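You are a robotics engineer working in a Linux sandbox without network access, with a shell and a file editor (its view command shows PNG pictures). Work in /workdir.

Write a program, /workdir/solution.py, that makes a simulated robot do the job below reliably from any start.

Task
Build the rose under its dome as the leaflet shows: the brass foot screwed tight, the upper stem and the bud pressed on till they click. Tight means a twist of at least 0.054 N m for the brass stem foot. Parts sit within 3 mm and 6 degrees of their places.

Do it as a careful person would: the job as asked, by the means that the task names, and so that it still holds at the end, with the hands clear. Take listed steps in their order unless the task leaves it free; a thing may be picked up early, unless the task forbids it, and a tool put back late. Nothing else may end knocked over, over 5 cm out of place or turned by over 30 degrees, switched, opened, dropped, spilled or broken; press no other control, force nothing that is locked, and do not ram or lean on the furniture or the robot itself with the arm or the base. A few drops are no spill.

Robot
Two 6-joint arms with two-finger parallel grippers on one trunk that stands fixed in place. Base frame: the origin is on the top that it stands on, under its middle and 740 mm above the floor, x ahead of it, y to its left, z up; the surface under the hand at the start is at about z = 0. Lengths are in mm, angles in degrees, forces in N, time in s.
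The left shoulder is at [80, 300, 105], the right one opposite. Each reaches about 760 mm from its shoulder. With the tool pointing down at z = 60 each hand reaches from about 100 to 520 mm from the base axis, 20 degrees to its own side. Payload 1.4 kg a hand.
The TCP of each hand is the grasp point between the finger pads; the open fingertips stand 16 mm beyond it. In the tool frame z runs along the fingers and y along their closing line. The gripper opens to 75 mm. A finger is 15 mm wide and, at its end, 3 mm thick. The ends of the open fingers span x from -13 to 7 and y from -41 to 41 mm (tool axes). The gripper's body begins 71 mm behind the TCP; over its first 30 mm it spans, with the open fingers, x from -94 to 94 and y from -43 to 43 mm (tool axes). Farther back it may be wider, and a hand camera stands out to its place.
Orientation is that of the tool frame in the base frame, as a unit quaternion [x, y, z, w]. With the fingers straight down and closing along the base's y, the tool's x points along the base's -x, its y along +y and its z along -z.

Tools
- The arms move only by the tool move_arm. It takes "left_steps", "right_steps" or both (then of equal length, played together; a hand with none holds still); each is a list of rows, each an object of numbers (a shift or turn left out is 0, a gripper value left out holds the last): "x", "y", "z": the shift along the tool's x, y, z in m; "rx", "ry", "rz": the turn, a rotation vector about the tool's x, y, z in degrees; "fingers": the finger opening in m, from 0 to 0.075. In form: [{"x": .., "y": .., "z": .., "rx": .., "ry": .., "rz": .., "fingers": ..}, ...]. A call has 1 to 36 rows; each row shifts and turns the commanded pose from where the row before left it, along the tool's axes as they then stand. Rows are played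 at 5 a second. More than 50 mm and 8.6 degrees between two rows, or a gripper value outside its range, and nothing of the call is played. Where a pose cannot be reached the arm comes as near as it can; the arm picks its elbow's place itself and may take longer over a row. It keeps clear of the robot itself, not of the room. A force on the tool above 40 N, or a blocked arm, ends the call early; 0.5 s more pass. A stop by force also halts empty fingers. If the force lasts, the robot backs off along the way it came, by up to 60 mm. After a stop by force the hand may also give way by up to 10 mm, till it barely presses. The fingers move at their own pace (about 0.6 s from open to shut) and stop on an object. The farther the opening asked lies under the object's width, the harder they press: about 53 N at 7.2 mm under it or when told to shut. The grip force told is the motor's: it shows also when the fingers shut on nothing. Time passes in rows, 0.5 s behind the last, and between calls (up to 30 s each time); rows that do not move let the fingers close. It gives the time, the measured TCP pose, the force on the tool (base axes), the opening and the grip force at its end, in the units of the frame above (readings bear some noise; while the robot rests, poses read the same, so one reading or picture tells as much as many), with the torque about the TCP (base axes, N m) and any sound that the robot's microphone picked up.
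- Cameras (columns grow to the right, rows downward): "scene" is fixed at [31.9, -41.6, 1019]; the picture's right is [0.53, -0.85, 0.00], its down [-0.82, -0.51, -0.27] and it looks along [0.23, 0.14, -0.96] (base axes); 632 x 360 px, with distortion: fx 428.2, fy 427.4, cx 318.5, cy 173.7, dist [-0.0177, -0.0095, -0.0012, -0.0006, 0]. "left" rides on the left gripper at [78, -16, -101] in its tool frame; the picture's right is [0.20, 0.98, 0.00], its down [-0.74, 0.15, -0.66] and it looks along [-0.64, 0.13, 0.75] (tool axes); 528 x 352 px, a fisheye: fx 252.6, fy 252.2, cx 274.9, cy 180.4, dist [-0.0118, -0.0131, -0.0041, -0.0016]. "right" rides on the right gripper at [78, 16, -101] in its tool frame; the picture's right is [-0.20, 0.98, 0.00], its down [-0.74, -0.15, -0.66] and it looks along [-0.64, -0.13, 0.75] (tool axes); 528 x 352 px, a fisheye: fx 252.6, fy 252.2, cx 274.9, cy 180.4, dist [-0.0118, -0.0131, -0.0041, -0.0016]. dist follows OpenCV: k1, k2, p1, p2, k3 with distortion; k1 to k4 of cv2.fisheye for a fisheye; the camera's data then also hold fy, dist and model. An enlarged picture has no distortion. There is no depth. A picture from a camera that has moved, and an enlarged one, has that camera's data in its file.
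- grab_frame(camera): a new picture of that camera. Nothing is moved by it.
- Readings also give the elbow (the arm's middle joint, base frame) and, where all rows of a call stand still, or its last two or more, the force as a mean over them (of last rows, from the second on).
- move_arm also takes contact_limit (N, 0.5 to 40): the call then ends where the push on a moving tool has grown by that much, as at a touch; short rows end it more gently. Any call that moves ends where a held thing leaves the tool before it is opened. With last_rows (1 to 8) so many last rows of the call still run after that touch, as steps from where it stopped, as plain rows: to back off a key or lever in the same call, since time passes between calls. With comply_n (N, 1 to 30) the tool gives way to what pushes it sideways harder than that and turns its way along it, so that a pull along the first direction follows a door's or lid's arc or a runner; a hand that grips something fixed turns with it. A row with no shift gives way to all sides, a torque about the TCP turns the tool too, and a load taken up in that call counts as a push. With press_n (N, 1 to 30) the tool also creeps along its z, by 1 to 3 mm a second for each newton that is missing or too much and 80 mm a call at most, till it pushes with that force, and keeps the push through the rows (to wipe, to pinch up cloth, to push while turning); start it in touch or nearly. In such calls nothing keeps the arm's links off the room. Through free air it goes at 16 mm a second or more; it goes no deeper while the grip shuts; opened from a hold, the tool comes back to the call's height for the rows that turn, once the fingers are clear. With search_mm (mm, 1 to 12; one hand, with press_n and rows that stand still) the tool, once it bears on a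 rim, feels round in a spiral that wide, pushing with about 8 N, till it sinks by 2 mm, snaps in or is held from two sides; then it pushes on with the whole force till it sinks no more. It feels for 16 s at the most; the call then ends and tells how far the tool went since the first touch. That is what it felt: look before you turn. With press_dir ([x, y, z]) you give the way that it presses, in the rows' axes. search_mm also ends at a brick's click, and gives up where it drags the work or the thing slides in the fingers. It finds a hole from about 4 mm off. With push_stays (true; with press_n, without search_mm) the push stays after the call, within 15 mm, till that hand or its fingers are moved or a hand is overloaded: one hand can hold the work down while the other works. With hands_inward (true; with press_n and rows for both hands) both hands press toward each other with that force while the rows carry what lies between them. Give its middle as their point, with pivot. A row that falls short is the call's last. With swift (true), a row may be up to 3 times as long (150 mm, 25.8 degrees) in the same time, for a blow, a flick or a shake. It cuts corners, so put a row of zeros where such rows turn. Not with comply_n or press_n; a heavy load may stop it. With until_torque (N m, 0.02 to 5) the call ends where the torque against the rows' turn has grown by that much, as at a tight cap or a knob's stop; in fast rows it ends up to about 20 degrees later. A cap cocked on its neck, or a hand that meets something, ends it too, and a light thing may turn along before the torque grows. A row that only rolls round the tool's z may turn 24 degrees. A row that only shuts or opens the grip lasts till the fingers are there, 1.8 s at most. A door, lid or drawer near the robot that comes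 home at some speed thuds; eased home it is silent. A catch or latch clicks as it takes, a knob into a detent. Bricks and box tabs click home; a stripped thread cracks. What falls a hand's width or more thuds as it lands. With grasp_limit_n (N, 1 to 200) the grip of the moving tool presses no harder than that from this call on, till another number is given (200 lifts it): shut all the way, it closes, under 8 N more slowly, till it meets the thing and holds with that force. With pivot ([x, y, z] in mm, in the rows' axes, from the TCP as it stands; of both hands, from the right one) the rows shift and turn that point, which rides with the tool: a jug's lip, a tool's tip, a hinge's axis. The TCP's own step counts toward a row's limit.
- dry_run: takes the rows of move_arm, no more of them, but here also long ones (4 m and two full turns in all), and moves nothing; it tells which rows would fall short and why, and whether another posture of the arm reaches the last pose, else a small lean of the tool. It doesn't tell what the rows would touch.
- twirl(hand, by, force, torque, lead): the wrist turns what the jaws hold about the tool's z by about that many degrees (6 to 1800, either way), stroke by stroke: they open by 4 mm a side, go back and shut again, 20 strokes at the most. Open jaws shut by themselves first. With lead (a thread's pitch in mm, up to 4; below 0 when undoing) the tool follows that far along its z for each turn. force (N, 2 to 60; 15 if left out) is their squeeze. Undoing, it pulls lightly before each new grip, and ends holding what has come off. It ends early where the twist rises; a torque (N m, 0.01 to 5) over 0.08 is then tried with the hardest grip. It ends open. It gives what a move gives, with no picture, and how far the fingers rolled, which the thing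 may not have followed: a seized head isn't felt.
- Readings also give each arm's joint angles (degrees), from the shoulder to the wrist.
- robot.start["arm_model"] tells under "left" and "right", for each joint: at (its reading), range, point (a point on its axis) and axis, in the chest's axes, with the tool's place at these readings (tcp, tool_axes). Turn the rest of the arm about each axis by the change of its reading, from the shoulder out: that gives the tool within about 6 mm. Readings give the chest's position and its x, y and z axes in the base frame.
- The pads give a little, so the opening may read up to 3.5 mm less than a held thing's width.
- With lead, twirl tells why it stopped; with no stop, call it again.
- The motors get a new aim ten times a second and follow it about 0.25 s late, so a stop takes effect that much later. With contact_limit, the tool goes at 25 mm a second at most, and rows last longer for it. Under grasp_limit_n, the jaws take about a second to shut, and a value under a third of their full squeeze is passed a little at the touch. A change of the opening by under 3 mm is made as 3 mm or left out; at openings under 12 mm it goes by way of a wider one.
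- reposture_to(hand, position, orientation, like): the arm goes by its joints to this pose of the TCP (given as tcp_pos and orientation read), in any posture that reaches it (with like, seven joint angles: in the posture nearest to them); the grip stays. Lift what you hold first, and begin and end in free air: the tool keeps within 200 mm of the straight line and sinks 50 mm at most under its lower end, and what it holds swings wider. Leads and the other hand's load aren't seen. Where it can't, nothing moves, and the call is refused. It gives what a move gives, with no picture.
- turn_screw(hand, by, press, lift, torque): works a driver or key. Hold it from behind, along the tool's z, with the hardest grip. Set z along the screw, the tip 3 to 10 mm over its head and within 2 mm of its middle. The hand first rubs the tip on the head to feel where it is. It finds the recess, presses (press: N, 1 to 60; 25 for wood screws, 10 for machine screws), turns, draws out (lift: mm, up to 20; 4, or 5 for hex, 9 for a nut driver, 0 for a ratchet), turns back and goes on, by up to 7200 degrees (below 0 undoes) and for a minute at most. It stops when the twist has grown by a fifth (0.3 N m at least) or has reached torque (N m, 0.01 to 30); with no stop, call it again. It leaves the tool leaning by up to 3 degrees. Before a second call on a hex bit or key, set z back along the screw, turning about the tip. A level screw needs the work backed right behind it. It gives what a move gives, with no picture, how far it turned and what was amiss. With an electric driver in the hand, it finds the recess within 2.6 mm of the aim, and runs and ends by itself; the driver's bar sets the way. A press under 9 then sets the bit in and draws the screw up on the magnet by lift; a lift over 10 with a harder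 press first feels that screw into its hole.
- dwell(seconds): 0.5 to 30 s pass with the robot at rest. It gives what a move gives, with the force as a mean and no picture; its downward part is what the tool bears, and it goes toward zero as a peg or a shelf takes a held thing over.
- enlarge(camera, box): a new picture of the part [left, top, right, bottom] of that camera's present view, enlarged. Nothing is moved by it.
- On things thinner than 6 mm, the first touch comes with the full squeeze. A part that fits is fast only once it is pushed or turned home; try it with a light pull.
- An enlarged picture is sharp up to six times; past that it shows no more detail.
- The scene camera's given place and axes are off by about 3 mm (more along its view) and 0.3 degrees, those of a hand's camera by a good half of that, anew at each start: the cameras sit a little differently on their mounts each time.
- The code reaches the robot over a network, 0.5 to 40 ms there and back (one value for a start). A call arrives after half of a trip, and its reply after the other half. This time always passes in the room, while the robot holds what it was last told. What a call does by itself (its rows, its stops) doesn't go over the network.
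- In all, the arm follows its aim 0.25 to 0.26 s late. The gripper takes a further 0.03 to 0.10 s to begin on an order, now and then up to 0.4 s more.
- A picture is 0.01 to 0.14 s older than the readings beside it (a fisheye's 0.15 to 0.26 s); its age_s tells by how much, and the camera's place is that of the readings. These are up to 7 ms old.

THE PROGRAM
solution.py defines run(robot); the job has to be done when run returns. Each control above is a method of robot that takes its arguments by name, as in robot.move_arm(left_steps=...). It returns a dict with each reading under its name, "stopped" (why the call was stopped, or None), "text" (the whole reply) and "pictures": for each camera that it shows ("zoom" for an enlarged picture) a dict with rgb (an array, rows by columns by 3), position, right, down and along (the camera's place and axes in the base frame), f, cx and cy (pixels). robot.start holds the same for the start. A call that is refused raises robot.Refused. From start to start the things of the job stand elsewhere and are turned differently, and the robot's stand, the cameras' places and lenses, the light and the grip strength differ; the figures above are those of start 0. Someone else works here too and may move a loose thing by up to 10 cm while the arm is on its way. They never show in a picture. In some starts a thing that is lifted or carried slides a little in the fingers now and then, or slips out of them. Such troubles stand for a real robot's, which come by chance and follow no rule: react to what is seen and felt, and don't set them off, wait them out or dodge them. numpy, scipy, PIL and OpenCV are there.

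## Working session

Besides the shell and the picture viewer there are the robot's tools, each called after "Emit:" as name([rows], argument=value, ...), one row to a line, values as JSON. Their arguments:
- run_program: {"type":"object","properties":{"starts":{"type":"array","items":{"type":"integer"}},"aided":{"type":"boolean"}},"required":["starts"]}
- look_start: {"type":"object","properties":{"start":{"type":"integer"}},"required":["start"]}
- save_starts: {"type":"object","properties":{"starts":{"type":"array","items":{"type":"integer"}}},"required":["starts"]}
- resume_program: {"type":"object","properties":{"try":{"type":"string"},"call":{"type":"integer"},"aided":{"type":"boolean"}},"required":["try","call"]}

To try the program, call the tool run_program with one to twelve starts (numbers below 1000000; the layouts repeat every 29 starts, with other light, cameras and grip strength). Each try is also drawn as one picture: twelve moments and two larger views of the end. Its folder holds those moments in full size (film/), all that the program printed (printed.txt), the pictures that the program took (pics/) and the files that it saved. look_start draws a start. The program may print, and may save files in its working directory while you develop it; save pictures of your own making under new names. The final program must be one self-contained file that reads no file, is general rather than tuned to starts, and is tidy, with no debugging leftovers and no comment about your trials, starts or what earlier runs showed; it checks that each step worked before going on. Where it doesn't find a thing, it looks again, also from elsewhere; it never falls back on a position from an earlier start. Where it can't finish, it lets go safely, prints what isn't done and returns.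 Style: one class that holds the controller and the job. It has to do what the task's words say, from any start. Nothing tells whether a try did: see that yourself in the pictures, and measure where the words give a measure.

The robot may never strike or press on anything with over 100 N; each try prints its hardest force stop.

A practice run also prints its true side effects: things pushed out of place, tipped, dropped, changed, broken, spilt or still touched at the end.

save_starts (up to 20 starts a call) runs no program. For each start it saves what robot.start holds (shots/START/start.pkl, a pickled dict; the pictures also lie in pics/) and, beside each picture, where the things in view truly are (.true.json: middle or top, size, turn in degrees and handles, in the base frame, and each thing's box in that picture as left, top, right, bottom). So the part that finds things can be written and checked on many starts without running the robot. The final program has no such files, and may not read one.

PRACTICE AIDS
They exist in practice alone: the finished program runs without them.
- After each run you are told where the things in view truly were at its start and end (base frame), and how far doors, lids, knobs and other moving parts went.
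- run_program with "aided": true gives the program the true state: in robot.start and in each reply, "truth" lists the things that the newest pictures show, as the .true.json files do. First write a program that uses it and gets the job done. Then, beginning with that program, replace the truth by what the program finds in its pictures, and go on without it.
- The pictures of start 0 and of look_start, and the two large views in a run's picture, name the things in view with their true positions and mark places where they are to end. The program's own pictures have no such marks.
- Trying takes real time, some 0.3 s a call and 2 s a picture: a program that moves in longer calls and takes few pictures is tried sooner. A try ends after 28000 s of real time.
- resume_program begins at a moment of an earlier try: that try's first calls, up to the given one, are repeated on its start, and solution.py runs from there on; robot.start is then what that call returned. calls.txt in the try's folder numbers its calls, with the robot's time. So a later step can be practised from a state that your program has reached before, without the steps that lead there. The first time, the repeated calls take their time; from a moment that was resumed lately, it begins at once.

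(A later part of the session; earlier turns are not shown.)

```bash
cd /workdir; cat src/c_vision.py
```

```text
def contour(profile, eye, step):
    """Edges of a solid of revolution that show from the eye: points, tangents, normals, is-silhouette."""
    profile = np.asarray(profile, float)
    d = np.diff(profile, axis=0)
    normal = unit(np.c_[d[:, 1], -d[:, 0]])
    distance, heading, rows = np.hypot(eye[0], eye[1]) + 1e-9, np.arctan2(eye[1], eye[0]), []
    for i, ((r, h), (nr, nz)) in enumerate(zip(profile, normal)):
        grazing = (r - nz * (eye[2] - h) / nr) / distance if abs(nr) > 1e-6 else 2
        if abs(grazing) < 1:
            n = max(1, round(norm(d[i]) / step))
            side = profile[i] + np.outer((np.arange(n) + 0.5) / n, d[i])
            for a in (np.arccos(grazing), -np.arccos(grazing)):
                rows.append(np.c_[side, np.tile([a, -nz, nr, 0, nr, nz, 1], (n, 1))])
        if i and r > 0:
            n = max(8, int(2 * np.pi * r / step))
            a = (np.arange(n) + 0.5) * 2 * np.pi / n
            before, after = [m[0] * (distance * np.cos(a) - r) + m[1] * (eye[2] - h) > 0 for m in normal[i - 1:i + 1]]
            rim = (before != after) & (d[i - 1, 0] * d[i, 1] > d[i - 1, 1] * d[i, 0])
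            crease = before & after & (normal[i - 1] @ normal[i] < 0.9)
            mean = unit(normal[i - 1] + normal[i])
            rows.append(np.c_[np.tile([r, h], (n, 1)), a, np.tile([0, 0, 1, *mean], (n, 1)), rim][rim | crease])
    r, h, a, tr, tz, ta, nr, nz, rim = np.concatenate(rows).T
    c, s = np.cos(a + heading), np.sin(a + heading)
    points = np.c_[r * c, r * s, h]
    seen = ~hidden(profile, points, eye)
    tangents, normals = np.c_[tr * c - ta * s, tr * s + ta * c, tz], np.c_[nr * c, nr * s, nz]
    return points[seen], tangents[seen], normals[seen], rim[seen] > 0


def strung(corners, step):
    """Edges along a polygon, in the same form."""
    corners = np.asarray(corners, float)
    ends = np.r_[0, np.cumsum(norm(np.diff(corners, axis=0)))]
    count = 1 + int(ends[-1] / step)
    at = (np.arange(count) + 0.5) * ends[-1] / count
    k = np.searchsorted(ends, at) - 1
    tangents = unit(corners[k + 1] - corners[k])
    return corners[k] + (at - ends[k])[:, None] * tangents, tangents, np.cross(tangents, UP), np.ones(count, bool)


def hidden(profile, points, eye):
    """Which points the solid of revolution hides from the eye."""
    profile = np.asarray(profile, float)
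    span = max(np.ptp(profile[:, 1]), 2 * profile[:, 0].max())
    along = points[:, None] + unit(eye - points)[:, None] * (span * np.linspace(0.08, 1, 40) ** 2)[:, None]
    r, h = np.hypot(along[..., 0], along[..., 1]), along[..., 2]
    inside = np.zeros(r.shape, bool)
    for (r0, h0), (r1, h1) in zip(profile, profile[1:]):
        if h0 != h1:
            t = (h - h0) / (h1 - h0)
            inside ^= (t >= 0) & (t < 1) & (r < r0 + t * (r1 - r0) - 0.05 * np.sign(h1 - h0))
    return inside.any(1)


def project(view, points):
    """Pixels of points of the base frame, in a pinhole or a fisheye picture."""
    X = (points - view.pose[:3, 3]) @ view.pose[:3, :3]
    if view.dist is None:
        scale = 1 / np.maximum(X[..., 2], 1)
    else:
        r = np.hypot(X[..., 0], X[..., 1]) + 1e-9
        a = np.arctan2(r, X[..., 2])
        scale = a * np.polyval([*view.dist[::-1], 1], np.minimum(a, 1.4) ** 2) / r
    return view.centre + view.f * X[..., :2] * scale[..., None]


def sample(image, pixels, outside=0):
    pixels = np.clip(pixels, -9999, 9999).astype(np.float32)
    return cv2.remap(image, pixels[..., 0], pixels[..., 1], cv2.INTER_LINEAR, borderValue=outside)


def visible(view, pixels):
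    return sample(view.free, pixels[None])[0] > 0.99 if len(pixels) else np.zeros(0, bool)


def cover(view, points, rim=2):
    """Marks what the hull of the points hides in the picture."""
    ahead = (points - view.pose[:3, 3]) @ view.pose[:3, 2] > 5
    if ahead.sum() > 2:
        hull = cv2.convexHull(np.clip(project(view, points[ahead]), -9999, 9999).astype(np.int32))
        cv2.fillConvexPoly(view.free, hull, 0)
        cv2.polylines(view.free, [hull], True, 0, 2 * rim + 1)


def mask_fingers(view, tool, opening, within=np.inf):
    for finger in apply(tool, finger_points(opening)):
        for k in range(len(finger) - 1):
            if norm(finger[k] - view.pose[:3, 3]).min() < within:
                cover(view, finger[k:k + 2].reshape(-1, 3), 2 + int(view.f / 120))


def mask_part(view, name, T):
    for radius, bottom, top in PARTS[name].hull:
        cover(view, apply(T, np.r_[ring(radius + 1, bottom, 16), ring(radius + 1, top, 16)]))


def outline(view, shape, T, spacing):
    """The edges of a shape at pose T: points, their pixels, outward directions there, is-silhouette."""
    eye = apply(inverse(T), view.pose[:3, 3])
    step = spacing * norm(eye - [0, 0, shape.middle]) / view.f
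    edges = [strung(corners, step) for corners in shape.wires]
    if shape.profile is not None:
        round_edges = contour(shape.profile, eye, step)
        edges.append([a[round_edges[0][:, 2] <= shape.regular] for a in round_edges])
    points, tangents, normals, rim = map(np.concatenate, zip(*edges))
    points, tangents, normals = apply(T, points), tangents @ T[:3, :3].T, normals @ T[:3, :3].T
    pixels = project(view, points)
    across = unit(project(view, points + 0.05 * tangents) - pixels)[:, ::-1] * [1, -1]
    across *= np.where(((project(view, points + 0.05 * normals) - pixels) * across).sum(1) < 0, -1, 1)[:, None]
    return points, pixels, across, rim


def edge_maps(image, free, blur=1.5):
    """How clearly each pixel lies on an edge, for eight directions."""
    gx, gy = cv2.Sobel(image, cv2.CV_32F, 1, 0) / 8, cv2.Sobel(image, cv2.CV_32F, 0, 1) / 8
    xx, xy, yy = [(a * b).sum(2) for a, b in ((gx, gx), (gx, gy), (gy, gy))]
    maps = []
    for a in np.arange(8) * np.pi / 8:
        c, s = np.cos(a), np.sin(a)
        share = (c * c * xx + 2 * c * s * xy + s * s * yy) / (xx + yy + 0.01)
        maps.append(cv2.GaussianBlur((share ** 4).astype(np.float32), (0, 0), blur))
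    maps = np.array(maps)
    return (maps - maps.mean()) * (free > 0.99)


def edge_votes(maps, pixels, across, reach):
    """Mean edge strength under an outline for every second shift within reach."""
    direction = np.round(np.arctan2(across[:, 1], across[:, 0]) * 8 / np.pi).astype(int) % 8
    votes = np.zeros((reach + 1, reach + 1), np.float32)
    for (u, v), k in zip(np.round(pixels).astype(int) - reach, direction):
        i, j = max(0, (1 - v) // 2), max(0, (1 - u) // 2)
        if i <= reach and j <= reach:
            patch = maps[k, v + 2 * i:v + 2 * reach + 1:2, u + 2 * j:u + 2 * reach + 1:2]
            votes[i:i + patch.shape[0], j:j + patch.shape[1]] += patch
    return votes / max(len(pixels), 1)


def search(view, shape, guesses, reach, keep):
    """Shifts each guessed pose across the picture; gives the poses that lie best on edges."""
    if view.edges is None:
        view.edges = edge_maps(view.image, view.free)
    found = []
    for T in guesses:
        depth = (apply(T, [0, 0, shape.middle]) - view.pose[:3, 3]) @ view.pose[:3, 2]
        span = int(np.clip(reach * view.f / depth, 2, 160))
        _, pixels, across, _ = outline(view, shape, T, 5)
        votes = edge_votes(view.edges, pixels, across, span)
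        v, u = np.nonzero(votes == cv2.dilate(votes, np.ones((5, 5))))
        for k in np.argsort(-votes[v, u])[:keep]:
            by = np.array([2 * u[k] - span, 2 * v[k] - span]) * depth / view.f
            found.append((votes[v[k], u[k]], shifted(T, view.pose[:3, :2] @ by)))
    return [T for _, T in sorted(found, key=lambda item: -item[0])[:keep]]


def edges_near(image, pixels, across, reach):
    """Offsets and strengths of the edges met on a short line across each outline point."""
    steps = np.arange(-reach - 1, reach + 1.01, 0.5)
    lines = pixels[:, None] + steps[:, None] * across[:, None]
    aside = (across[:, ::-1] * [-1, 1])[:, None]
    values = sum(sample(image, lines + k * aside) for k in (-1.5, 0, 1.5)) / 3
    slope = norm(values[:, 2:] - values[:, :-2])
    a, b, c = slope[:, :-2], slope[:, 1:-1], slope[:, 2:]
    offsets = steps[2:-2] + np.clip(0.25 * (a - c) / np.minimum(a - 2 * b + c, -1e-9), -0.5, 0.5)
    return offsets, np.where((b >= a) & (b > c), b * b / (b * b + 0.25 ** 2), 0)


def refine(views, shape, T, prior, spread, widths=(5, 3, 2, 1.2, 0.8, 0.8)):
    """Pulls the outline onto the edges of the pictures, held by a prior pose and its covariance.

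    Gives the pose, the share of the outline that found an edge, and the share that is in view."""
    centre, firmness = np.array([0, 0, shape.middle]), np.eye(7) / shape.vague ** 2
    firmness[:6, :6] = inverse(spread)
    for width in widths:
        middle, parts = apply(T, centre), []
        for view in views:
            points, pixels, across, _ = outline(view, shape, T, 3)
            seen = visible(view, pixels)
            if seen.sum() >= 12:
                points, pixels, across = points[seen], pixels[seen], across[seen]
                slope = np.stack([((project(view, points + 0.01 * e) - pixels) * across).sum(1) / 0.01
                                  for e in np.eye(3)], 1)
                arms = points - middle
                parts.append((np.c_[slope, np.radians(np.cross(arms, slope)), (arms * slope).sum(1) / 100],
                              *edges_near(view.image, pixels, across, int(2.5 * width + 2))))
        if not parts:
            return SimpleNamespace(pose=T, quality=0, shown=0)
        J, offsets, strengths = map(np.concatenate, zip(*parts))
        pull = firmness @ np.r_[apply(prior, centre) - middle, rotvec(prior[:3, :3] @ T[:3, :3].T), 0]
        x = np.zeros(7)
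        for _ in range(5):
            match = strengths * np.exp(-0.5 * ((offsets - (J @ x)[:, None]) / width) ** 2)
            total = match.sum(1)
            weight = total / (total + 0.15) * np.minimum(total, 1) / (1.5 * max(width, 1)) ** 2
            H = J.T @ (J * weight[:, None]) + firmness
            x = np.linalg.solve(H, J.T @ (weight * (match * offsets).sum(1) / (total + 1e-9)) + pull)
        R = rotation(x[3:6]) @ T[:3, :3]
        T = pose(R, middle + x[:3] - R @ centre)
    return SimpleNamespace(pose=T, quality=match.max(1).mean(), shown=seen.mean())


def covariance(across, along, tilt, spin=1., R=np.eye(3)):
    """Spread of a pose: shifts across and along the z of the frame R, turns off and about it."""
    A = np.kron(np.eye(2), R) * [across, across, along, tilt, tilt, spin]
    return A @ A.T


def locate(view, shape, guesses, spread, reach, prior=None, keep=3):
    """The best fit of a shape within reach of the guessed poses."""
    fits = [refine([view], shape, T, T if prior is None else prior, spread)
            for T in search(view, shape, guesses, reach, keep)]
    return max(fits, key=lambda fit: fit.quality)


def colours(image, free=1.):
    """How surely each pixel is green, red and brass."""
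    level = np.log(image ** 2 + 6)
    a, b = level[..., 1] - level[..., 0], level[..., 1] - level[..., 2]

    def above(value, softness):
        return np.clip(0.5 + value / softness, 0, 1)

    return np.array([above(a + 0.02, 0.1) * above(a + b - 0.48, 0.3), above(-a - 0.75, 0.3) * above(0.35 - b, 0.2),
                     above(-a - 0.06, 0.1) * above(b + 0.6 * a - 0.48, 0.2)]) * (free > 0.99)


def silhouette(view, shape, T):
    """The colours that a part at pose T would show, in a picture a quarter the size."""
    drawn, points = np.zeros(view.free[2::4, 2::4].shape, np.uint8), apply(T, shape.patches)
    pixels = np.clip(4 * project(view, points) - 8, -99999, 99999).astype(np.int32)
    for k in np.argsort(-norm(points.mean(1) - view.pose[:3, 3])):
        cv2.fillConvexPoly(drawn, cv2.convexHull(pixels[k]), shape.paints[k], shift=4)
    return drawn


def read_colours(view, known):
    """Notes the picture's colours, a quarter the size; -1 where it is masked or shows one of the known parts."""
    sure = colours(view.image[2::4, 2::4])
    view.paints = np.where(view.free[2::4, 2::4] > 0.99, (sure.argmax(0) + 1) * (sure.max(0) > 0.5), -1)
    for name, T in known.items():
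        if name in LOOSE:
            drawn = cv2.dilate(silhouette(view, PARTS[name], T), np.ones((7, 7)))
            view.paints[(drawn > 0) & (drawn == view.paints)] = -1


def likeness(views, shape, T, level=0.):
    """How well a part's silhouette matches the colours in and round it, and the shift that would centre it.

    The greater level is, the less that shift goes up or down."""
    scores, A, b = [], np.diag([0.02, 0.02, 0.02 + level]), np.zeros(3)
    for view in views:
        ray = apply(T, [0, 0, shape.middle]) - view.pose[:3, 3]
        scale = max(ray @ view.pose[:3, 2], 20) / view.f * 4
        drawn = silhouette(view, shape, T)
        near = cv2.dilate(drawn, np.ones((1 + 2 * int(8 / scale),) * 2)) > 0
        mine, seen = drawn * (view.paints >= 0), view.paints * (near & (view.paints > 0))
        counts = np.bincount((4 * mine + seen).ravel(), minlength=16).reshape(4, 4)
        same, either = np.diag(counts)[1:], (counts.sum(0) + counts.sum(1) - np.diag(counts))[1:]
        scores.append((same / (either + 12)) @ either ** 0.7 / ((either ** 0.7).sum() + 1e-9))
        if mine.any() and seen.any():
            shift = view.pose[:3, 1::-1] @ (np.argwhere(seen).mean(0) - np.argwhere(mine).mean(0)) * scale
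            across = np.eye(3) - np.outer(unit(ray), unit(ray))
            A, b = A + across, b + across @ shift
    return np.mean(scores), np.linalg.solve(A, b)


def hovering(shape, T, floor):
    """How far a part's lowest point is above the floor, which gives its height for any points."""
    points = apply(T, shape.patches.reshape(-1, 3))
    return (points[:, 2] - floor(points)).min()


def centred(views, shape, T, floor=None):
    """Draws a silhouette onto the colours near it, along the floor if that is given; gives likeness and pose."""
    for _ in range(6 if floor else 3):
        shift = likeness(views, shape, T, 50 if floor else 0)[1]
        T = shifted(T, shift)
        drop = hovering(shape, T, floor) if floor else 0
        T = shifted(T, -drop * UP)
        if norm(shift) + abs(drop) < 0.3:
            break
    return likeness(views, shape, T)[0], T


def nestled(views, shape, T, reach=1.):
    """Shifts and turns a silhouette step by step as long as its likeness grows."""
    best, centre = likeness(views, shape, T)[0], pose(None, [0, 0, shape.middle])
    for size in reach * np.array([1, 1, 0.5, 0.5, 0.25, 0.25]):
        for step in np.r_[np.eye(6), -np.eye(6)] * [3, 3, 3, 12, 12, 12] * size:
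            moved = shifted(T @ centre @ pose(rotation(step[3:])) @ inverse(centre), step[:3])
            score = likeness(views, shape, moved)[0]
            if score > best + 0.002:
                best, T = score, moved
    return best, T


def judged(views, name, fit):
    """A fit with its likeness and a score of both edges and colours."""
    fit.name, fit.likeness = name, likeness(views, PARTS[name], fit.pose)[0]
    fit.score = fit.likeness + 0.7 * fit.quality
    return fit


def fit_part(view, name, T, prior, spread, reach):
    """The best fit of a part near the pose T, or None if the picture doesn't show it there."""
    shape = PARTS[name]
    if name == 'dome':
        centre, leans = pose(None, shape.middle * UP), np.transpose(grid(*[(0, -2.5, 2.5, -5, 5)] * 2, [0]))
        guesses = T @ centre @ pose(rotation(leans)) @ inverse(centre)
        fit = locate(view, DOME_BRASS, guesses, spread, reach + 6, prior, 4)
        knob = refine([view], DOME_KNOB, fit.pose, fit.pose, covariance(0.5, 0.5, 0.1), (1.2, 0.8))
        return fit if max(fit.quality, (fit.quality + knob.quality) / 2) > 0.4 else None
    if name == 'leaf':
        rolls = np.arange(-60, 60, 6)
        matches = [centred([view], shape, T @ pose(turn(2, roll)))[0] + 0.06 * (roll == 0) for roll in rolls]
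        T, prior = [U @ pose(turn(2, rolls[np.argmax(matches)])) for U in (T, prior)]
    guesses = search(view, shape, [T], reach, 2) + [centred([view], shape, T)[1]]
    fits = [judged([view], name, refine([view], shape, guess, prior, spread)) for guess in guesses]
    if max(fit.quality for fit in fits) < 0.45:
        guess = nestled([view], shape, guesses[-1], 0.6)[1]
        fits.append(judged([view], name, refine([view], shape, guess, guess, spread)))
    fit = max(fits, key=lambda fit: fit.score)
    return fit if fit.quality > 0.5 or (fit.score > 0.73 and fit.quality > 0.22) else None


def identify(views, names, place, floor=None):
    """The fit of whichever of these parts lies at a place, in whatever pose, and its lead over any other pose."""
    rough = [(*centred(views, PARTS[name], T, floor), name) for name in names for T in rest_poses(name, place)]
    rough.sort(key=lambda item: -item[0])
    level = [item for item in rough[3:] if item[2] == rough[0][2] and tilt_of(item[1]) < 1]
    fits = []
    for _, T, name in rough[:3] + level[:1]:
        shape = PARTS[name]
        guesses = [T, T, nestled(views, shape, T)[1], *search(views[0], shape, [T], 5, 1)]
        for guess, slack in zip(guesses, (1, 3, 3, 3)):
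            spread, widths = covariance(3, slack, 1.3 * slack, 5), (3 * slack, 2 * slack, 3, 2, 1.5, 1.2)
            fit = judged(views, name, refine(views, shape, guess, guess, spread, widths))
            afloat = abs(hovering(shape, fit.pose, floor)) if floor else 0
            fit.score += 0.04 * (tilt_of(fit.pose) < 8) - 0.012 * np.clip(afloat, 2, 9)
            fits.append(fit)
    best = max(fits, key=lambda fit: fit.score)
    rivals = [fit.score for fit in fits if angle_between(fit.pose[:3, 2], best.pose[:3, 2]) > 25]
    return best, best.score - max(rivals, default=0)


def tumbled(views, name, place):
    """The fit of a part that has come to rest in any attitude, with its middle near a place."""
    shape = PARTS[name]
    yaw, tilt, spin = grid(np.arange(0, 360, 30), np.arange(15, 180, 30), np.arange(0, 120, 30) if shape.wires else [0])
    R = turn(2, yaw) @ turn(1, tilt) @ turn(2, spin)
    rough = [centred(views, shape, T) for T in pose(R, place - shape.middle * R[..., 2])]
    guesses = [nestled(views, shape, T)[1] for _, T in sorted(rough, key=lambda item: -item[0])[:12]]
    fits = [refine(views, shape, T, T, covariance(3, 3, 4, 5), (9, 6, 3, 2, 1.5, 1.2)) for T in guesses]
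    return max((judged(views, name, fit) for fit in fits), key=lambda fit: fit.score)


def resting_near(views, name, places, reach):
    """The fit of a part that rests near one of these places and on its level, found by edges alone."""
    shape, fits = PARTS[name], []
    for view, place in product(views, places):
        for T in search(view, shape, rest_poses(name, place), reach, 2):
            ray = apply(T, shape.middle * UP) - view.pose[:3, 3]
            T = shifted(T, -ray * hovering(shape, T, lambda points: place[2]) / ray[2])
            fits.append(judged(views, name, refine(views, shape, T, T, covariance(3, 2, 4))))
    return max(fits, key=lambda fit: fit.quality)


def map_points(height):
    x, y = np.meshgrid(np.arange(*AREA[0], CELL), np.arange(*AREA[1], CELL))
    return np.dstack([x, y, np.full(x.shape, height)])


def top_view(view, height):
    """The picture as a map of the level plane at that height (rows along y, columns along x), and its free part."""
    pixels = project(view, map_points(height))
    return sample(view.image, pixels), cv2.erode(sample(view.free, pixels), np.ones((3, 3)))


def fused(views, height, paint):
    """The mean of the maps that paint makes of the pictures' top views; near and steep views count most."""
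    total, seen = 0, 0.01
    for view in views:
        image, free = top_view(view, height)
        ray = view.pose[:3, 3] - map_points(height)
        weight = (free > 0.99) * (300 * np.maximum(ray[..., 2], 0) / norm(ray) ** 2) ** 2
        total, seen = total + paint(image, free) * weight, seen + weight
    return (total / seen).astype(np.float32)


def map_peaks(score, count, gap):
    """Places (x, y) and heights of the highest peaks of a map, at least gap apart."""
    score, places = score.astype(np.float32), []
    for _ in range(count):
        v, u = np.unravel_index(score.argmax(), score.shape)
        places.append((np.array([AREA[0][0] + CELL * u, AREA[1][0] + CELL * v]), score[v, u]))
        cv2.circle(score, (int(u), int(v)), int(gap / CELL), -1e9, -1)
    return places


def outline_votes(maps, corners):
    """Mean edge strength under a flat polygon, for each cell of the map as its origin."""
    points, tangents = strung(corners, 7)[:2]
    steps = np.round(points[:, :2] / CELL).astype(int)
    pad, (rows, columns) = abs(steps).max(), maps.shape[1:]
    padded = np.pad(maps, ((0, 0), (pad, pad), (pad, pad)))
    return sum(padded[round(a / 22.5) % 8, v:v + rows, u:u + columns]
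               for (u, v), a in zip(steps + pad, heading_of(tangents) + 90)) / len(steps)


def best_placing(maps, corners, yaws, allowed=1):
    """The level pose at which a polygon lies best on the edges of a map, and how well."""
    found = [(*map_peaks(outline_votes(maps, corners @ turn(2, yaw).T) * allowed, 1, 0)[0], yaw) for yaw in yaws]
    place, strength, yaw = max(found, key=lambda item: item[1])
    return pose(turn(2, yaw), [*place, 0]), strength
```

```bash
cd /workdir; cat src/d_motion.py; cat dev.py lab.py
```

```text
class RoseBuilder:
    """Controller and job. A step that goes wrong raises RuntimeError and is tried again."""

    def __init__(self, robot):
        self.robot = robot
        self.readings = {key: value for key, value in robot.start.items() if key != 'pictures'}
        self.read = {hand: self.joint_readings(hand) for hand in HANDS}
        self.aim = {hand: None for hand in HANDS}
        self.commanded = {hand: None for hand in HANDS}
        self.drag = {hand: np.c_[FRICTION, 0.15 * np.eye(6)[1], -0.07 * np.eye(6)[1], np.zeros(6)] for hand in HANDS}
        self.doubt = {hand: np.tile(np.diag([0.25, 0.04, 0.04, 0.1]) ** 2, (6, 1, 1)) for hand in HANDS}
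        self.biased = {hand: np.zeros(6) for hand in HANDS}
        self.first = dict(self.read)
        self.errors = {hand: USUAL_ERRORS for hand in HANDS}
        self.base = {hand: self.base_pose(hand, USUAL_ERRORS) for hand in HANDS}
        self.mount = {hand: self.picture_mount(hand, robot.start['pictures'][hand]) for hand in HANDS}
        self.lens = {hand: self.picture_view(robot.start['pictures'][hand], np.eye(4)) for hand in HANDS}
        self.resting = {hand: True for hand in HANDS}
        self.held = {hand: None for hand in HANDS}
        self.things = {}
        self.built = []
        self.parked = set()
        self.sightings = []
        self.glances = []
        self.false_places = []
        self.misfit = 0
        self.clicks = 0
        self.repeats = 0
        self.tight = False
        self.board = self.leaflet = None
        self.ceiling = ABOVE_DOME
        self.random = np.random.default_rng(0)

    # ---- Readings ----

    def call(self, tool, **arguments):
        try:
            reply = getattr(self.robot, tool)(**arguments)
        except self.robot.Refused as refusal:
            raise RuntimeError('%s was refused: %s' % (tool, refusal))
        self.clicks += len(re.findall('heard.*(snap|click)', reply['text']))
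        self.readings.update({key: value for key, value in reply.items() if key != 'pictures'})
        if 'left_tcp_pos' in reply:
            self.read = {hand: self.joint_readings(hand) for hand in HANDS}
        return reply

    def joint_readings(self, hand):
        """Joint angles that agree best with the rounded angles and the rounded tool pose."""
        q = np.delete(np.array(self.readings[hand + '_joint angles'], float), 2)
        T, J = forward(hand, q), jacobian(hand, q)
        R = Rotation.from_quat(self.readings[hand + '_orientation']).as_matrix()
        miss = np.r_[self.readings[hand + '_tcp_pos'] - T[:3, 3], rotvec(R @ T[:3, :3].T)]
        weight = np.array([0.4, 0.4, 0.4, 0.6, 0.6, 0.6])
        return q + np.linalg.lstsq(np.r_[J * weight[:, None], np.eye(6)], np.r_[miss * weight, np.zeros(6)], None)[0]

    def opening(self, hand):
        return self.readings[hand + '_grip_width']

    def links(self, hand):
        """Joint angles behind the gears' backlash."""
        lag = 0 if self.aim[hand] is None else self.aim[hand] - self.read[hand]
        return self.read[hand] - BACKLASH * np.clip(2 * lag / FRICTION, -1, 1)

    @staticmethod
    def deviation(hand, q, errors):
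        """How far the true joint angles lie from the read ones: offsets, and bending under the arm's weight."""
        bend = weight_torques(hand, q) * errors[12:15]
        return errors[:6] + bend @ np.eye(6)[1:4]

    def base_pose(self, hand, errors):
        """Where the arm truly stands, counted from where the fingertips were read at the start."""
        q, lean = self.first[hand], pose(rotation([*errors[18:], 0]))
        tips = (lean @ forward(hand, q + self.deviation(hand, q, errors)))[:3, 3]
        return shifted(lean, forward(hand, q)[:3, 3] + errors[15:18] - tips)

    def joints(self, hand):
        q = self.links(hand)
        return q + self.deviation(hand, q, self.errors[hand])

    def as_read(self, hand, q):
        errors = self.errors[hand]
        return q - self.deviation(hand, q - errors[:6], errors)

    def tool(self, hand, q=None):
        """The true pose of the tool, now or at true joint angles."""
        return self.base[hand] @ forward(hand, self.joints(hand) if q is None else q)

    def solve(self, hand, poses):
        return solve_joints(hand, inverse(self.base[hand]) @ poses)

    # ---- Obstacles ----

    def floor_height(self, points):
        if self.board is None:
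            return np.full(np.shape(points)[:-1], BOARD_TOP)
        return np.where(box_distance(np.asarray(points) * [1, 1, 0], self.board, BOARD_HALF) <= 0, BOARD_TOP, 0.)

    def thing_distances(self, points, names):
        gaps = [cylinder_distance(points, self.things[name], *cylinder)
                for name in names if name in self.things for cylinder in PARTS[name].hull]
        return np.min(gaps + [np.full(points.shape[:-1], 999.)], 0)

    def distances(self, points, ignore=()):
        """How far the points are from the room, the things, and the layer where things may lie unseen."""
        x, y, z = np.moveaxis(points, -1, 0)
        gaps = [z, np.hypot(x, y) - np.where(z < 110, 52, 35), y + 570, 660 - y, np.where(z < 70, 595, 640) - x,
                self.thing_distances(points, set(self.things) - set(ignore))]
        gaps += [np.maximum(np.hypot(*np.moveaxis(points - arm_base(hand), -1, 0)[:2]) - 75, z - 12) for hand in HANDS]
        if self.board is not None:
            gaps += [box_distance(points, self.board, BOARD_HALF), box_distance(points, self.leaflet, LEAFLET_HALF)]
        if self.ceiling:
            gaps.append(box_distance(points, pose(None, [450, 0, 0]), [300, 600, self.ceiling]))
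        return np.min(gaps, 0)

    def spheres(self, hand, q, opening, load):
        """Spheres round the arm and round its load, and how many of them belong to the hand."""
        centres, radii, in_hand = arm_spheres(hand, q, opening)
        centres = apply(self.base[hand], centres)
        if load:
            skin = apply(load.pose, hull_points(load.name))
            centres = np.concatenate([apply(self.tool(hand, q), skin), centres], -2)
            radii, in_hand = np.r_[np.zeros(len(skin)), radii], in_hand + len(skin)
        return centres, radii, in_hand

    def clearance(self, hand, q, opening=None, ignore=(), planned=False):
        """The least gap round the arm for each row of joint angles.

        For a planned pose the hands count as empty, the other as at home, and the fingertips, being guided
        by sight, need less room."""
        other, opening = OTHER[hand], self.opening(hand) if opening is None else opening
        centres, radii, in_hand = self.spheres(hand, q, opening, not planned and self.held[hand])
        away = norm(centres[:, :-3] - self.tool(hand, q)[:, None, :3, 3])
        gaps = self.distances(centres[:, :-3], ignore) - radii[:-3] - np.clip(away / 25 - 4, 0, 8)
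        if planned:
            gaps *= np.where(gaps > 0, np.interp(away, [25, 60, 140], [10, 3, 1.5]), 4)
        own = np.minimum(cylinder_distance(centres[:, :in_hand], pose(None, arm_base(hand)), 60, -105, 45),
                         norm(centres[:, :in_hand, None] - centres[:, None, -5:-1]).min(-1) - 50) - radii[:in_hand]
        theirs, their_radii, _ = self.spheres(other, HOME if planned else self.joints(other), self.opening(other),
                                              not planned and self.held[other])
        a, b = [(r > 0) | (np.arange(len(r)) % 5 == 0) for r in (radii, their_radii)]
        apart = sphere_gap(centres[:, a], radii[a], theirs[b], their_radii[b]) - 25
        return np.min([gaps.min(1), own.min(1), apart], 0)

    def joint_margin(self, hand, q):
        """Degrees left to the nearest joint limit or singular posture, for true joint angles."""
        read = q - self.errors[hand][:6]
        heading = turn(2, SIDE[hand] * read[..., 0])[..., 0]
        outreach = ((chain(hand, read)[1][3] - arm_base(hand)) * heading).sum(-1)
        margin = np.minimum(np.minimum(read - LOWER, UPPER - read).min(-1), (outreach - 65) / 4)
        return np.nan_to_num(margin, nan=-99)

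    def room(self, hand, poses, margin=3.5, **options):
        """Joint angles and clearance for tool poses; the clearance is -99 out of reach."""
        q = self.solve(hand, poses)
        gap = np.full(len(q), -99.)
        within = np.flatnonzero(self.joint_margin(hand, q) > margin)
        for start in range(0, len(within), 400):
            some = within[start:start + 400]
            gap[some] = self.clearance(hand, q[some], **options)
        return q, gap

    def waypoints(self, hand, ends, scatter, count=60):
        """Joint angles round and above the two straight ways between two postures: of the joints and of the tool."""
        fractions, raised = self.random.uniform(-0.3, 1.3, count).clip(0, 1), self.random.uniform(size=(count, 1))
        by_joints = ends[0] + fractions[:, None] * (ends[1] - ends[0])
        by_joints += raised * (HOME - by_joints) * [0, 1, 1, 1, 0.5, 0] + self.random.normal(0, scatter, (count, 6))
        poses = between(*self.tool(hand, ends), fractions)
        poses[:, :3, 3] += 130 * raised ** 2 * UP + self.random.normal(0, 2 * scatter, (count, 3))
        by_tool = self.solve(hand, poses)
        return np.r_[by_joints, by_tool[np.isfinite(by_tool).all(1)]]

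    def route(self, hand, goal):
        """Corners of a short, free way in joint space, or None. The wider it seeks, the less room it asks for."""
        ends = np.array([self.joints(hand), goal])
        end_gaps, slack = self.clearance(hand, ends), min(3, self.joint_margin(hand, ends).min() - 2)

        def free(q, margin):
            needed = (end_gaps - 1 + 0.15 * norm((q[:, None] - ends) * LEVERS)).min(1)
            return (self.clearance(hand, q) > np.minimum(needed, margin)) & (self.joint_margin(hand, q) > slack)

        def passable(a, b, margin):
            q = subdivide(np.array([a, b]), 1.5)
            return all(free(some, margin).all() for some in (q[4::9], q[::3], q) if len(some))

        def shortened(way, margin):
            if len(way) < 3:
                return way
            far = next((k for k in range(len(way) - 1, 1, -1) if passable(way[0], way[k], margin)), 1)
            return [way[0], *shortened(way[far:], margin)]

        if passable(*ends, 16):
            return ends
        trees = [[[ends[0]]], [[ends[1]]]]
        for scatter, margin in ((1, 16), (6, 16), (12, 11), (20, 7), (30, 7)):
            nodes = self.waypoints(hand, ends, scatter)
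            nodes = nodes[free(nodes, margin)]
            for node in nodes[np.argsort(norm((nodes[:, None] - ends) * LEVERS).sum(1))]:
                links = []
                for tree in trees:
                    near = sorted(tree, key=lambda way: norm((way[-1] - node) * LEVERS))[:2]
                    way = next((way for way in near if passable(way[-1], node, margin)), None)
                    if way:
                        tree.append([*way, node])
                        links.append(way)
                if len(links) == 2:
                    way = shortened([*links[0], node, *links[1][::-1]], margin)
                    return np.array(shortened(way[::-1], margin)[::-1])
        return None

    # ---- Motion ----

    def anchor(self, hand):
        """Rows are relative; this makes the commanded pose a known one: the one that is read."""
        q = np.clip(self.read[hand], LOWER + 0.5, UPPER - 0.5)
        T = forward(hand, q)
        position, orientation = T[:3, 3].round(1), Rotation.from_matrix(T[:3, :3]).as_quat().round(3)
        with suppress(RuntimeError):
            self.call('reposture_to', hand=hand, position=position.tolist(), orientation=orientation.tolist(),
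                      like=np.insert(q, 2, 0).tolist())
        self.commanded[hand] = pose(Rotation.from_quat(orientation).as_matrix(), position)
        self.aim[hand], self.biased[hand], self.resting[hand] = q, np.zeros(6), False

    def row_to(self, hand, T):
        """The next row. The robot rounds its rows, so each makes up for the rounding of those before."""
        step = inverse(self.commanded[hand]) @ T
        shift, turning = step[:3, 3].round(1), rotvec(step[:3, :3]).round(2)
        self.commanded[hand] = self.commanded[hand] @ pose(rotation(turning), shift)
        return dict(zip(('x', 'y', 'z', 'rx', 'ry', 'rz'), np.r_[shift / 1000, turning].tolist()))

    def play(self, hand, aims, opening=None, **options):
        """Sends commanded joint angles, a row for each. A stop resets what both arms are commanded."""
        rows = []
        for last, aim in zip([self.aim[hand], *aims], aims):
            count = 1 + int(max(norm((aim - last) * LEVERS) / 45, abs(aim - last)[3:].max() / 8))
            while True:
                T = forward(hand, np.linspace(last, aim, count + 1))
                D = inverse(T[:-1]) @ T[1:]
                if norm(D[:, :3, 3]).max() < 48 and norm(rotvec(D[:, :3, :3])).max() < 8.4:
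                    break
                count += 1
            rows += [self.row_to(hand, goal) for goal in T[1:]]
        if opening is not None:
            rows[0]['fingers'] = float(np.clip(opening, 0, 75)) / 1000
        self.aim[hand], self.resting[hand] = np.array(aims[-1]), False
        for start in range(0, len(rows), 36):
            reply = self.call('move_arm', **{hand + '_steps': rows[start:start + 36]}, **options)
            if reply['stopped'] or 'out of reach' in reply['text']:
                self.note('STOP', hand, reply['stopped'] or re.findall('out of reach.*', reply['text']), self.read[hand], 'aim', self.aim[hand])  # dev
                for each in HANDS:
                    self.anchor(each)
                self.check_load(hand)
                raise RuntimeError('the %s arm was stopped: %s' % (hand, reply['stopped'] or 'out of reach'))
        self.check_load(hand)

    def check_load(self, hand):
        load = self.held[hand]
        if load and self.opening(hand) < load.grip.width - 4.5:
            self.held[hand] = None
            self.things.pop(load.name, None)
            raise RuntimeError('the %s has slipped out of the fingers' % PARTS[load.name].title)

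    def bias(self, hand, q, push=0.):
        """The lead that carries the load's weight and makes it push down."""
        if not self.held[hand]:
            return yielding(hand, q, -push * UP, np.array([0., 0., 16.]))
        load = self.held[hand]
        shape = PARTS[load.name]
        return (yielding(hand, q, shape.weight * UP, apply(load.pose, [0, 0, shape.middle]))
                + yielding(hand, q, -push * UP, load.pose[:3, 3]))

    def lead(self, hand, path, push=0.):
        """Commands for a path of true joint angles, each ahead by what friction holds back.

        The lead is built up gently before and eased afterwards, so that no joint is shaken loose or creeps on.
        Also gives the last direction of each joint, and the last bias."""
        last = self.links(hand)
        lag, directions, aims = self.aim[hand] - last - self.biased[hand], np.zeros(6), []
< truncated lines 280-367 >
...os(6)
        for _ in range(tries):
            miss, q = self.trim(hand, goal, point, weights)
            self.note('    settle', hand, miss, q - self.joints(hand), level=2)  # dev
            if miss < 1:
                return
            step = q - self.joints(hand)
            urge *= urge * step > 0
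            self.follow(hand, np.linspace(self.joints(hand), q + urge, 3)[1:], learn=learn)
            short = q - self.joints(hand)
            urge = np.clip(urge + 0.6 * short, -0.5, 0.5) * (short * step > 0.6 * step ** 2)

    def relax(self, hand):
        """Takes the strain out of the joints, so that the hand stays put when it lets go."""
        self.biased[hand] = self.bias(hand, self.joints(hand))
        lag = np.clip(self.aim[hand] - self.links(hand) - self.biased[hand], -0.4 * FRICTION, 0.4 * FRICTION)
        self.play(hand, list(np.linspace(self.aim[hand], self.links(hand) + self.biased[hand] + lag, 5)[1:]))

    def grip(self, hand, opening, force=200):
        """Moves the fingers only; gives their opening."""
        self.play(hand, [self.aim[hand]] * 3, opening, grasp_limit_n=force)
        return self.opening(hand)


# ======== development only ========
import pickle, time, sys, traceback, os
np.set_printoptions(precision=2, suppress=True, linewidth=220)
NAMES = {'round plinth':'plinth','moss ring':'moss','brass stem foot':'foot','leaf trio':'leaf','upper stem':'stem','petal cup':'cup','inner bud':'bud','clear dome':'dome'}
LOG = open('dev.log','w'); COUNT=[0,0]; CALLS=[]
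def note(self,*a,level=1):
    s='%3d %5.0f '%(COUNT[0],self.readings.get('clock',0))+' '.join('%.2f'%x if isinstance(x,(float,np.floating)) else str(x) for x in a)
    LOG.write((' ' if level>1 else '')+s+'\n'); LOG.flush()
    if level<1: print(s[:110])
def show(self,view,items=(),label=''):
    im=np.clip(view.image**2*np.where(view.free>0.99,1,.6)[...,None],0,255); im=np.clip(im*min(3,150/np.percentile(im,70)),0,255).astype(np.uint8).copy()
    for shape,T in items:
        try: _,uv,_,rim=outline(view,shape,T,3)
        except Exception: continue
        for (u,v),r in zip(uv,rim):
            if abs(u)<1e4 and abs(v)<1e4: cv2.circle(im,(int(round(u)),int(round(v))),0,(0,255,255) if r else (255,0,255),-1)
    cv2.putText(im,label,(4,im.shape[0]-8),0,.55,(255,255,0),1); COUNT[1]+=1
    cv2.imwrite('v%04d_%03d_%s.jpg'%(COUNT[0],COUNT[1],label.split(' ')[0]),im[...,::-1],[1,88])
def report(self,what,name,view,fit,T):
    U=T if fit is None else fit.pose
    self.show(view,[(PARTS[name],U)],'%s-%s %s'%(what.split(' ')[0],name,'none' if fit is None else '%.2f %.2f'%(fit.quality,getattr(fit,'likeness',0))))
    self.note(what,name,view.hand,*(['NONE',T[:3,3]] if fit is None else ['q',fit.quality,'like',float(getattr(fit,'likeness',0)),'shown',float(fit.shown),U[:3,3],'tilt',float(tilt_of(U)),'shift',U[:3,3]-T[:3,3],'turn',float(angle_between(U[:3,2],T[:3,2]))]))
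RoseBuilder.note=note; RoseBuilder.show=show; RoseBuilder.report=report
_call=RoseBuilder.call
def call(self,tool,**k):
    COUNT[0]+=1; r=_call(self,tool,**k)
    if 'truth' in r or 'truth' in self.readings:
        self.truth={**getattr(self,'truth',{}),**{NAMES.get(t['name'],t['name']):t for t in r.get('truth',[])}}
    extra=[l for l in r['text'].split('\n') if l and l.split(':')[0] not in self.readings and not l.startswith(('clock','chest','truth','left joints','right joints')) and 'times; it has' not in l]
    if extra and tool not in('grab_frame','enlarge'): self.note('TEXT',tool,' | '.join(extra)[:400])
    return r
RoseBuilder.call=call
_take=RoseBuilder.take
def take(self,*a,**k):
    v=_take(self,*a,**k); v.call=COUNT[0]; v.tool=self.tool(v.hand); v.opening=self.opening(v.hand)
    pickle.dump(dict({a:b for a,b in vars(v).items() if a not in('image','free','edges','paints')},things=dict(self.things),held=dict(self.held),built=list(self.built),board=self.board,truth=getattr(self,'truth',None),errors=self.errors[v.hand]),open('view%04d.pk'%COUNT[0],'wb'))
    return v
RoseBuilder.take=take
def checkpoint(self,name):
    st={a:([] if a=='glances' else b) for a,b in vars(self).items() if a!='robot'}; pickle.dump((COUNT[0],st),open('cp_%s.pk'%name,'wb')); self.note('checkpoint',name,COUNT[0])
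RoseBuilder.checkpoint=checkpoint
def restore(robot,path):
    n,st=pickle.load(open(path,'rb')); pm,pv=RoseBuilder.picture_mount,RoseBuilder.__dict__['picture_view']
    RoseBuilder.picture_mount=RoseBuilder.picture_view=lambda *a:None
    b=RoseBuilder(SimpleNamespace(start={**st['readings'],'pictures':dict(left=0,right=0)})); RoseBuilder.picture_mount,RoseBuilder.picture_view=pm,pv
    vars(b).update(st); b.repeats=0; b.robot=robot; COUNT[0]=n; return b
def true_things(self):
    out={}
    for n,t in self.truth.items():
        c=np.array(t['centre'],float)
        if n in PARTS: out[n]=pose(None,[c[0],c[1],round(t['foot_top_z'][0]/9)*9.]) if t['tilt']<45 else None
        if n=='rose dome board': self.board=pose(turn(2,t['yaw']+90),[c[0],c[1],0])
        if n=='rose dome leaflet': self.leaflet=leaflet_pose(pose(turn(2,t['yaw']+90),[c[0]-96,c[1],0]))
    return out
RoseBuilder.true_things=true_things
MOVES=[]
_follow=RoseBuilder.follow
def follow(self,hand,path,*a,**k):
    dirs=self.lead(hand,path)[1]; q0=self.links(hand); r=_follow(self,hand,path,*a,**k)
    J=jacobian(hand,self.read[hand]); tq=J[:3].T@np.array(self.readings[hand+'_ft_force'])*.057296+J[3:].T@np.array(self.readings[hand+'_moment'])
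    MOVES.append(dict(hand=hand,call=COUNT[0],goal=self.as_read(hand,np.array(path[-1])),q0=q0,links=self.links(hand),read=self.read[hand],aim=self.aim[hand],dirs=dirs,tq=tq,n=len(path),bias=self.biased[hand],drag=self.drag[hand],kw=k,held=self.held[hand] and self.held[hand].name))
    return r
RoseBuilder.follow=follow
def tr(b,*ns): return ' '.join('%s %s z%s yaw %s tilt %s;'%(n,b.truth[n]['centre'],b.truth[n]['foot_top_z'],b.truth[n]['yaw'],b.truth[n]['tilt']) for n in ns)
def fresh(b):
    n=RoseBuilder.picture_mount,RoseBuilder.__dict__['picture_view']; RoseBuilder.picture_mount=RoseBuilder.picture_view=lambda *a:None
    c=RoseBuilder(SimpleNamespace(start={**b.readings,'pictures':dict(left=0,right=0)})); RoseBuilder.picture_mount,RoseBuilder.picture_view=n
    b.drag,b.doubt=c.drag,c.doubt
    for h in HANDS: b.anchor(h)
def warm(b,h,n=8):
    for k in range(n): b.follow(h,np.linspace(b.joints(h),b.joints(h)+(-1)**k*np.array([1,-1,-1,1,1,1.]),3)[1:])
    print(b.drag[h].T)
_finish=RoseBuilder.finish
def finish(self):
    _finish(self); pickle.dump(MOVES,open('moves.pk','wb'))
RoseBuilder.finish=finish
# offline helpers: the program's source plus loaders for saved views
import sys,os,json,glob,builtins
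sys.path.insert(0,'/workdir'); import build
_src=build.source().replace("open('dev.log','w')","open('/workdir/tmp/dev.log','w')"); exec(compile(_src,'solution','exec'))
from PIL import Image
def rundir(n,s=None): return sorted(glob.glob('/workdir/runs/%03d_start%s'%(n,'*' if s is None else s)))[0]
def views(d,kind=None,calls=None):
    out=[]; pics=[(f,json.load(open(f))) for f in sorted(glob.glob(d+'/pics/*.json'),key=lambda f:int(os.path.basename(f).split('_')[0])) if 'true' not in f and not os.path.basename(f).startswith('000')]
    for f in sorted(glob.glob(d+'/view*.pk')):
        v=pickle.load(open(f,'rb'))
        while pics:
            pf,c=pics.pop(0)
            if abs(c['f']-v['f'])<1e-6 and abs(c['cx']-v['centre'][0])<1e-6: break
        if kind and (v['dist'] is None)!=(kind=='zoom') or calls is not None and v['call'] not in calls: continue
        c['rgb']=np.array(Image.open(pf.replace('.json','.png')).convert('RGB')); w=RoseBuilder.picture_view(c,v['pose']); vars(w).update(v); w.rgb=c['rgb']; w.file=pf
        mask_fingers(w,w.tool,w.opening); out.append(w)
    return out
def overlay(view,items=(),sc=1,gain=True):
    im=view.image**2 if not hasattr(view,'rgb') else view.rgb.astype(float); im=np.clip(im*(min(3,150/np.percentile(im,70)) if gain else 1),0,255).astype(np.uint8); im=cv2.resize(im,None,fx=sc,fy=sc,interpolation=cv2.INTER_CUBIC)
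    for shape,T in items:
        _,uv,_,rim=outline(view,shape,T,3/sc**.5)
        for (u,v),r in zip((uv+.5)*sc-.5,rim):
            if abs(u)<1e4 and abs(v)<1e4: cv2.circle(im,(int(round(u)),int(round(v))),0,(0,255,255) if r else (255,0,255),-1)
    return im
def tile(ims,cols,w,out='/workdir/tmp/m1.png',labels=None):
    ims=[cv2.resize(i,(w,int(w*i.shape[0]/i.shape[1])),interpolation=cv2.INTER_AREA) for i in ims]; ims=[np.dstack([i]*3) if i.ndim==2 else i for i in ims]; H=max(i.shape[0] for i in ims); M=np.zeros((H*-(-len(ims)//cols),w*cols,3),np.uint8)
    for k,i in enumerate(ims):
        i=i.astype(np.uint8).copy()
        if labels: cv2.putText(i,str(labels[k]),(3,14),0,.5,(255,255,0),1)
        M[k//cols*H:k//cols*H+i.shape[0],k%cols*w:(k%cols+1)*w]=i
    Image.fromarray(M).save(out)
def tagged(n,name):
    d=rundir(n); tags=pickle.load(open(d+'/tags.pk','rb')); return [v for v in views(d,'zoom') if tags.get(v.call)==name]
def triangulate(vs,px):
    A=np.zeros((3,3));b=np.zeros(3)
    for v,p in zip(vs,px):
        if p is None: continue
        d=v.pose[:3,:3]@unit(np.r_[(np.array(p)-v.centre)/v.f,1]); P=np.eye(3)-np.outer(d,d); A+=P; b+=P@v.pose[:3,3]
    return np.linalg.solve(A,b)
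def rectify(v,T,R,h0,h1,sc=10,top=None,step=5):
    e=apply(inverse(T),v.pose[:3,3]); side=unit(np.cross([0,0,1],e))
    r,h=np.meshgrid(np.arange(-R,R,1/sc),np.arange(h1,h0,-1/sc))
    P=r[...,None]*side+h[...,None]*UP if top is None else np.dstack([r,h,0*r+top])
    im=sample(overlay(v),project(v,P@T[:3,:3].T+T[:3,3])).copy(); g=im.copy()
    for x in range(-int(R)//step*step,int(R)+1,step): cv2.line(g,(int((x+R)*sc),0),(int((x+R)*sc),9999),(255,255,255),1); cv2.putText(im,str(x),(int((x+R)*sc),30),0,.4,(255,255,0),1)
    for y in range(int(h0)//step*step,int(h1)+1,step): cv2.line(g,(0,int((h1-y)*sc)),(9999,int((h1-y)*sc)),(255,255,255),1); cv2.putText(im,str(y),(0,int((h1-y)*sc)),0,.4,(255,255,0),1)
    return cv2.addWeighted(im,.75,g,.25,0)
def joint(vs,Ts,mk,par,free,widths=(4,3,2,1.5,1,1,.8),spread=None):
    """per-view poses (prior: the given ones) + shape parameters"""
    par=dict(par); Ts=list(Ts); P=[T.copy() for T in Ts]; n=len(vs); p0=dict(par)
    for w in widths:
        sh=solid(mk(par)); H=np.zeros((6*n+len(free),)*2); g=np.zeros(len(H)); qs=[]
        for i,v in enumerate(vs):
            T=Ts[i]; mid=apply(T,[0,0,sh.middle]); pts,px,ac,rim=outline(v,sh,T,2); s=visible(v,px); pts,px,ac=pts[s],px[s],ac[s]
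            sl=np.stack([((project(v,pts+.01*e)-px)*ac).sum(1)/.01 for e in np.eye(3)],1); J=np.zeros((len(px),len(H))); J[:,6*i:6*i+6]=np.c_[sl,np.radians(np.cross(pts-mid,sl))]
            loc=apply(inverse(T),pts); rh=np.c_[np.hypot(loc[:,0],loc[:,1]),loc[:,2]]; pr=sh.profile; d=np.diff(pr,axis=0)
            t=np.clip(((rh[:,None]-pr[:-1])*d).sum(-1)/((d*d).sum(-1)+1e-9),0,1); k=norm(pr[:-1]+t[...,None]*d-rh[:,None]).argmin(1); t=t[np.arange(len(k)),k][:,None]
            for j,f in enumerate(free):
                dp=(np.array(mk({**par,f:par[f]+.01}),float)-pr)/.01; m=dp[k]*(1-t)+dp[k+1]*t
                J[:,6*n+j]=((np.c_[unit(loc[:,:2])*m[:,:1],m[:,1]]@T[:3,:3].T)*sl).sum(1)
            off,st=edges_near(v.image,px,ac,int(2.5*w+2)); m=st*np.exp(-.5*(off/w)**2); tot=m.sum(1); wt=tot/(tot+.15)*np.minimum(tot,1)/(1.5*max(w,1))**2
            H+=J.T@(J*wt[:,None]); g+=J.T@(wt*(m*off).sum(1)/(tot+1e-9)); F=inverse(covariance(1,1,.5) if spread is None else spread); qs.append(m.max(1).mean())
            H[6*i:6*i+6,6*i:6*i+6]+=F*4; g[6*i:6*i+6]+=4*F@np.r_[apply(P[i],[0,0,sh.middle])-mid,rotvec(P[i][:3,:3]@T[:3,:3].T)]
        for j,f in enumerate(free): H[6*n+j,6*n+j]+=1; g[6*n+j]+=p0[f]-par[f]
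        x=np.linalg.solve(H,g); c=np.array([0,0,sh.middle])
        for i in range(n):
            R=rotation(x[6*i+3:6*i+6])@Ts[i][:3,:3]; Ts[i]=pose(R,apply(Ts[i],c)+x[6*i:6*i+3]-R@c)
        for j,f in enumerate(free): par[f]+=x[6*n+j]
        M=axis_pose(np.mean([T[:3,2] for T in Ts],0),np.mean([T[:3,3] for T in Ts],0)); P=[pose(swing(T[:3,2],M[:3,2])@T[:3,:3],M[:3,3]) for T in Ts]
    print('q',np.array(qs),' '.join('%s=%.2f'%(f,par[f]) for f in free)); print('mean',M[:3,3],M[:3,2],'scatter',np.std([T[:3,3] for T in Ts],0))
    return Ts,par

S39=(29,31,32,33,35,36,37,39,40,41,42,43)
def tagged39(s,name):
    d=rundir(39,s); tags=pickle.load(open(d+'/tags.pk','rb')); return [v for v in views(d,'zoom',[c for c,t in tags.items() if t==name])]
def load39(s,far=False):
    """builder with the new calibration + all views re-posed"""
    d=rundir(39,s); f=d+'/cp_cal.pk'; b=restore(None,f if os.path.exists(f) and not far else d+'/cp_far.pk'); tags=pickle.load(open(d+'/tags.pk','rb'))
    r=pickle.load(open('/workdir/shots/%d/start.pkl'%(s-29),'rb')); keep=b.readings; b.readings=r; b.first={h:b.joint_readings(h) for h in HANDS}; b.readings=keep
    for g in pickle.load(open('/workdir/tmp/G.pk','rb')):
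        if g[0]==s: b.mount[g[1]]=g[2]
    b.calibrate(); vs=views(d)
    for v in vs:
        v.tag=tags.get(v.call); v.pose=b.camera(v.hand,v.links,b.errors[v.hand]); v.tool=b.tool(v.hand,v.links+b.deviation(v.hand,v.links,b.errors[v.hand]))
        v.free[:]=0; v.free[3:-3,3:-3]=1; mask_fingers(v,v.tool,v.opening)
    b.glances=[v for v in vs if v.dist is not None]; b.truth0=b.glances[-1].truth
    return b,vs
def get39(s):
    st,vs=pickle.load(open('/workdir/tmp/s%d.pk'%s,'rb')); b=RoseBuilder.__new__(RoseBuilder); vars(b).update(st)
    for v in vs: v.image=cv2.GaussianBlur(np.sqrt(v.rgb.astype(np.float32)),(0,0),.8); v.free=v.free.astype(np.float32); v.paints=None
    return b,vs
def truth_of(s):
    t={}
    for f in glob.glob('/workdir/shots/%d/pics/*.true.json'%s):
        d=json.load(open(f))
        for x in (d if isinstance(d,list) else d.get('things',d.get('truth',[]))): t[NAMES.get(x['name'],x['name'])]=x
    return t
def mock(s):
    """builder on a saved start, things from the truth, arms at HOME"""
    b=RoseBuilder(SimpleNamespace(start=pickle.load(open('/workdir/shots/%d/start.pkl'%s,'rb')))); b.truth=truth_of(s); b.true_things(); b.ceiling=0
    for n,t in b.truth.items():
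        if n in PARTS:
            c=np.array(t['centre'],float); R=turn(2,t['yaw'])@turn(1,t['tilt']); b.things[n]=pose(R,c-R@[0,0,PARTS[n].middle])
    for h in HANDS: b.read[h]=HOME.copy(); b.readings[h+'_grip_width']=30
    return b
def state(n,s,call):
    """the builder as it was at the last picture up to a call"""
    d=rundir(n,s); cps=sorted((pickle.load(open(f,'rb'))[0],f) for f in glob.glob(d+'/cp_*.pk'))
    b=restore(None,([f for c,f in cps if c<=call] or [cps[0][1]])[-1])
    for f in sorted(glob.glob(d+'/view*.pk')):
        if int(f[-7:-3])<=call:
            v=pickle.load(open(f,'rb')); h=v['hand']; b.read[h]=v['links']; b.aim[h]=v['links']; b.readings[h+'_grip_width']=v['opening']
            b.things,b.held,b.built=v['things'],v['held'],v['built']
    return b
```

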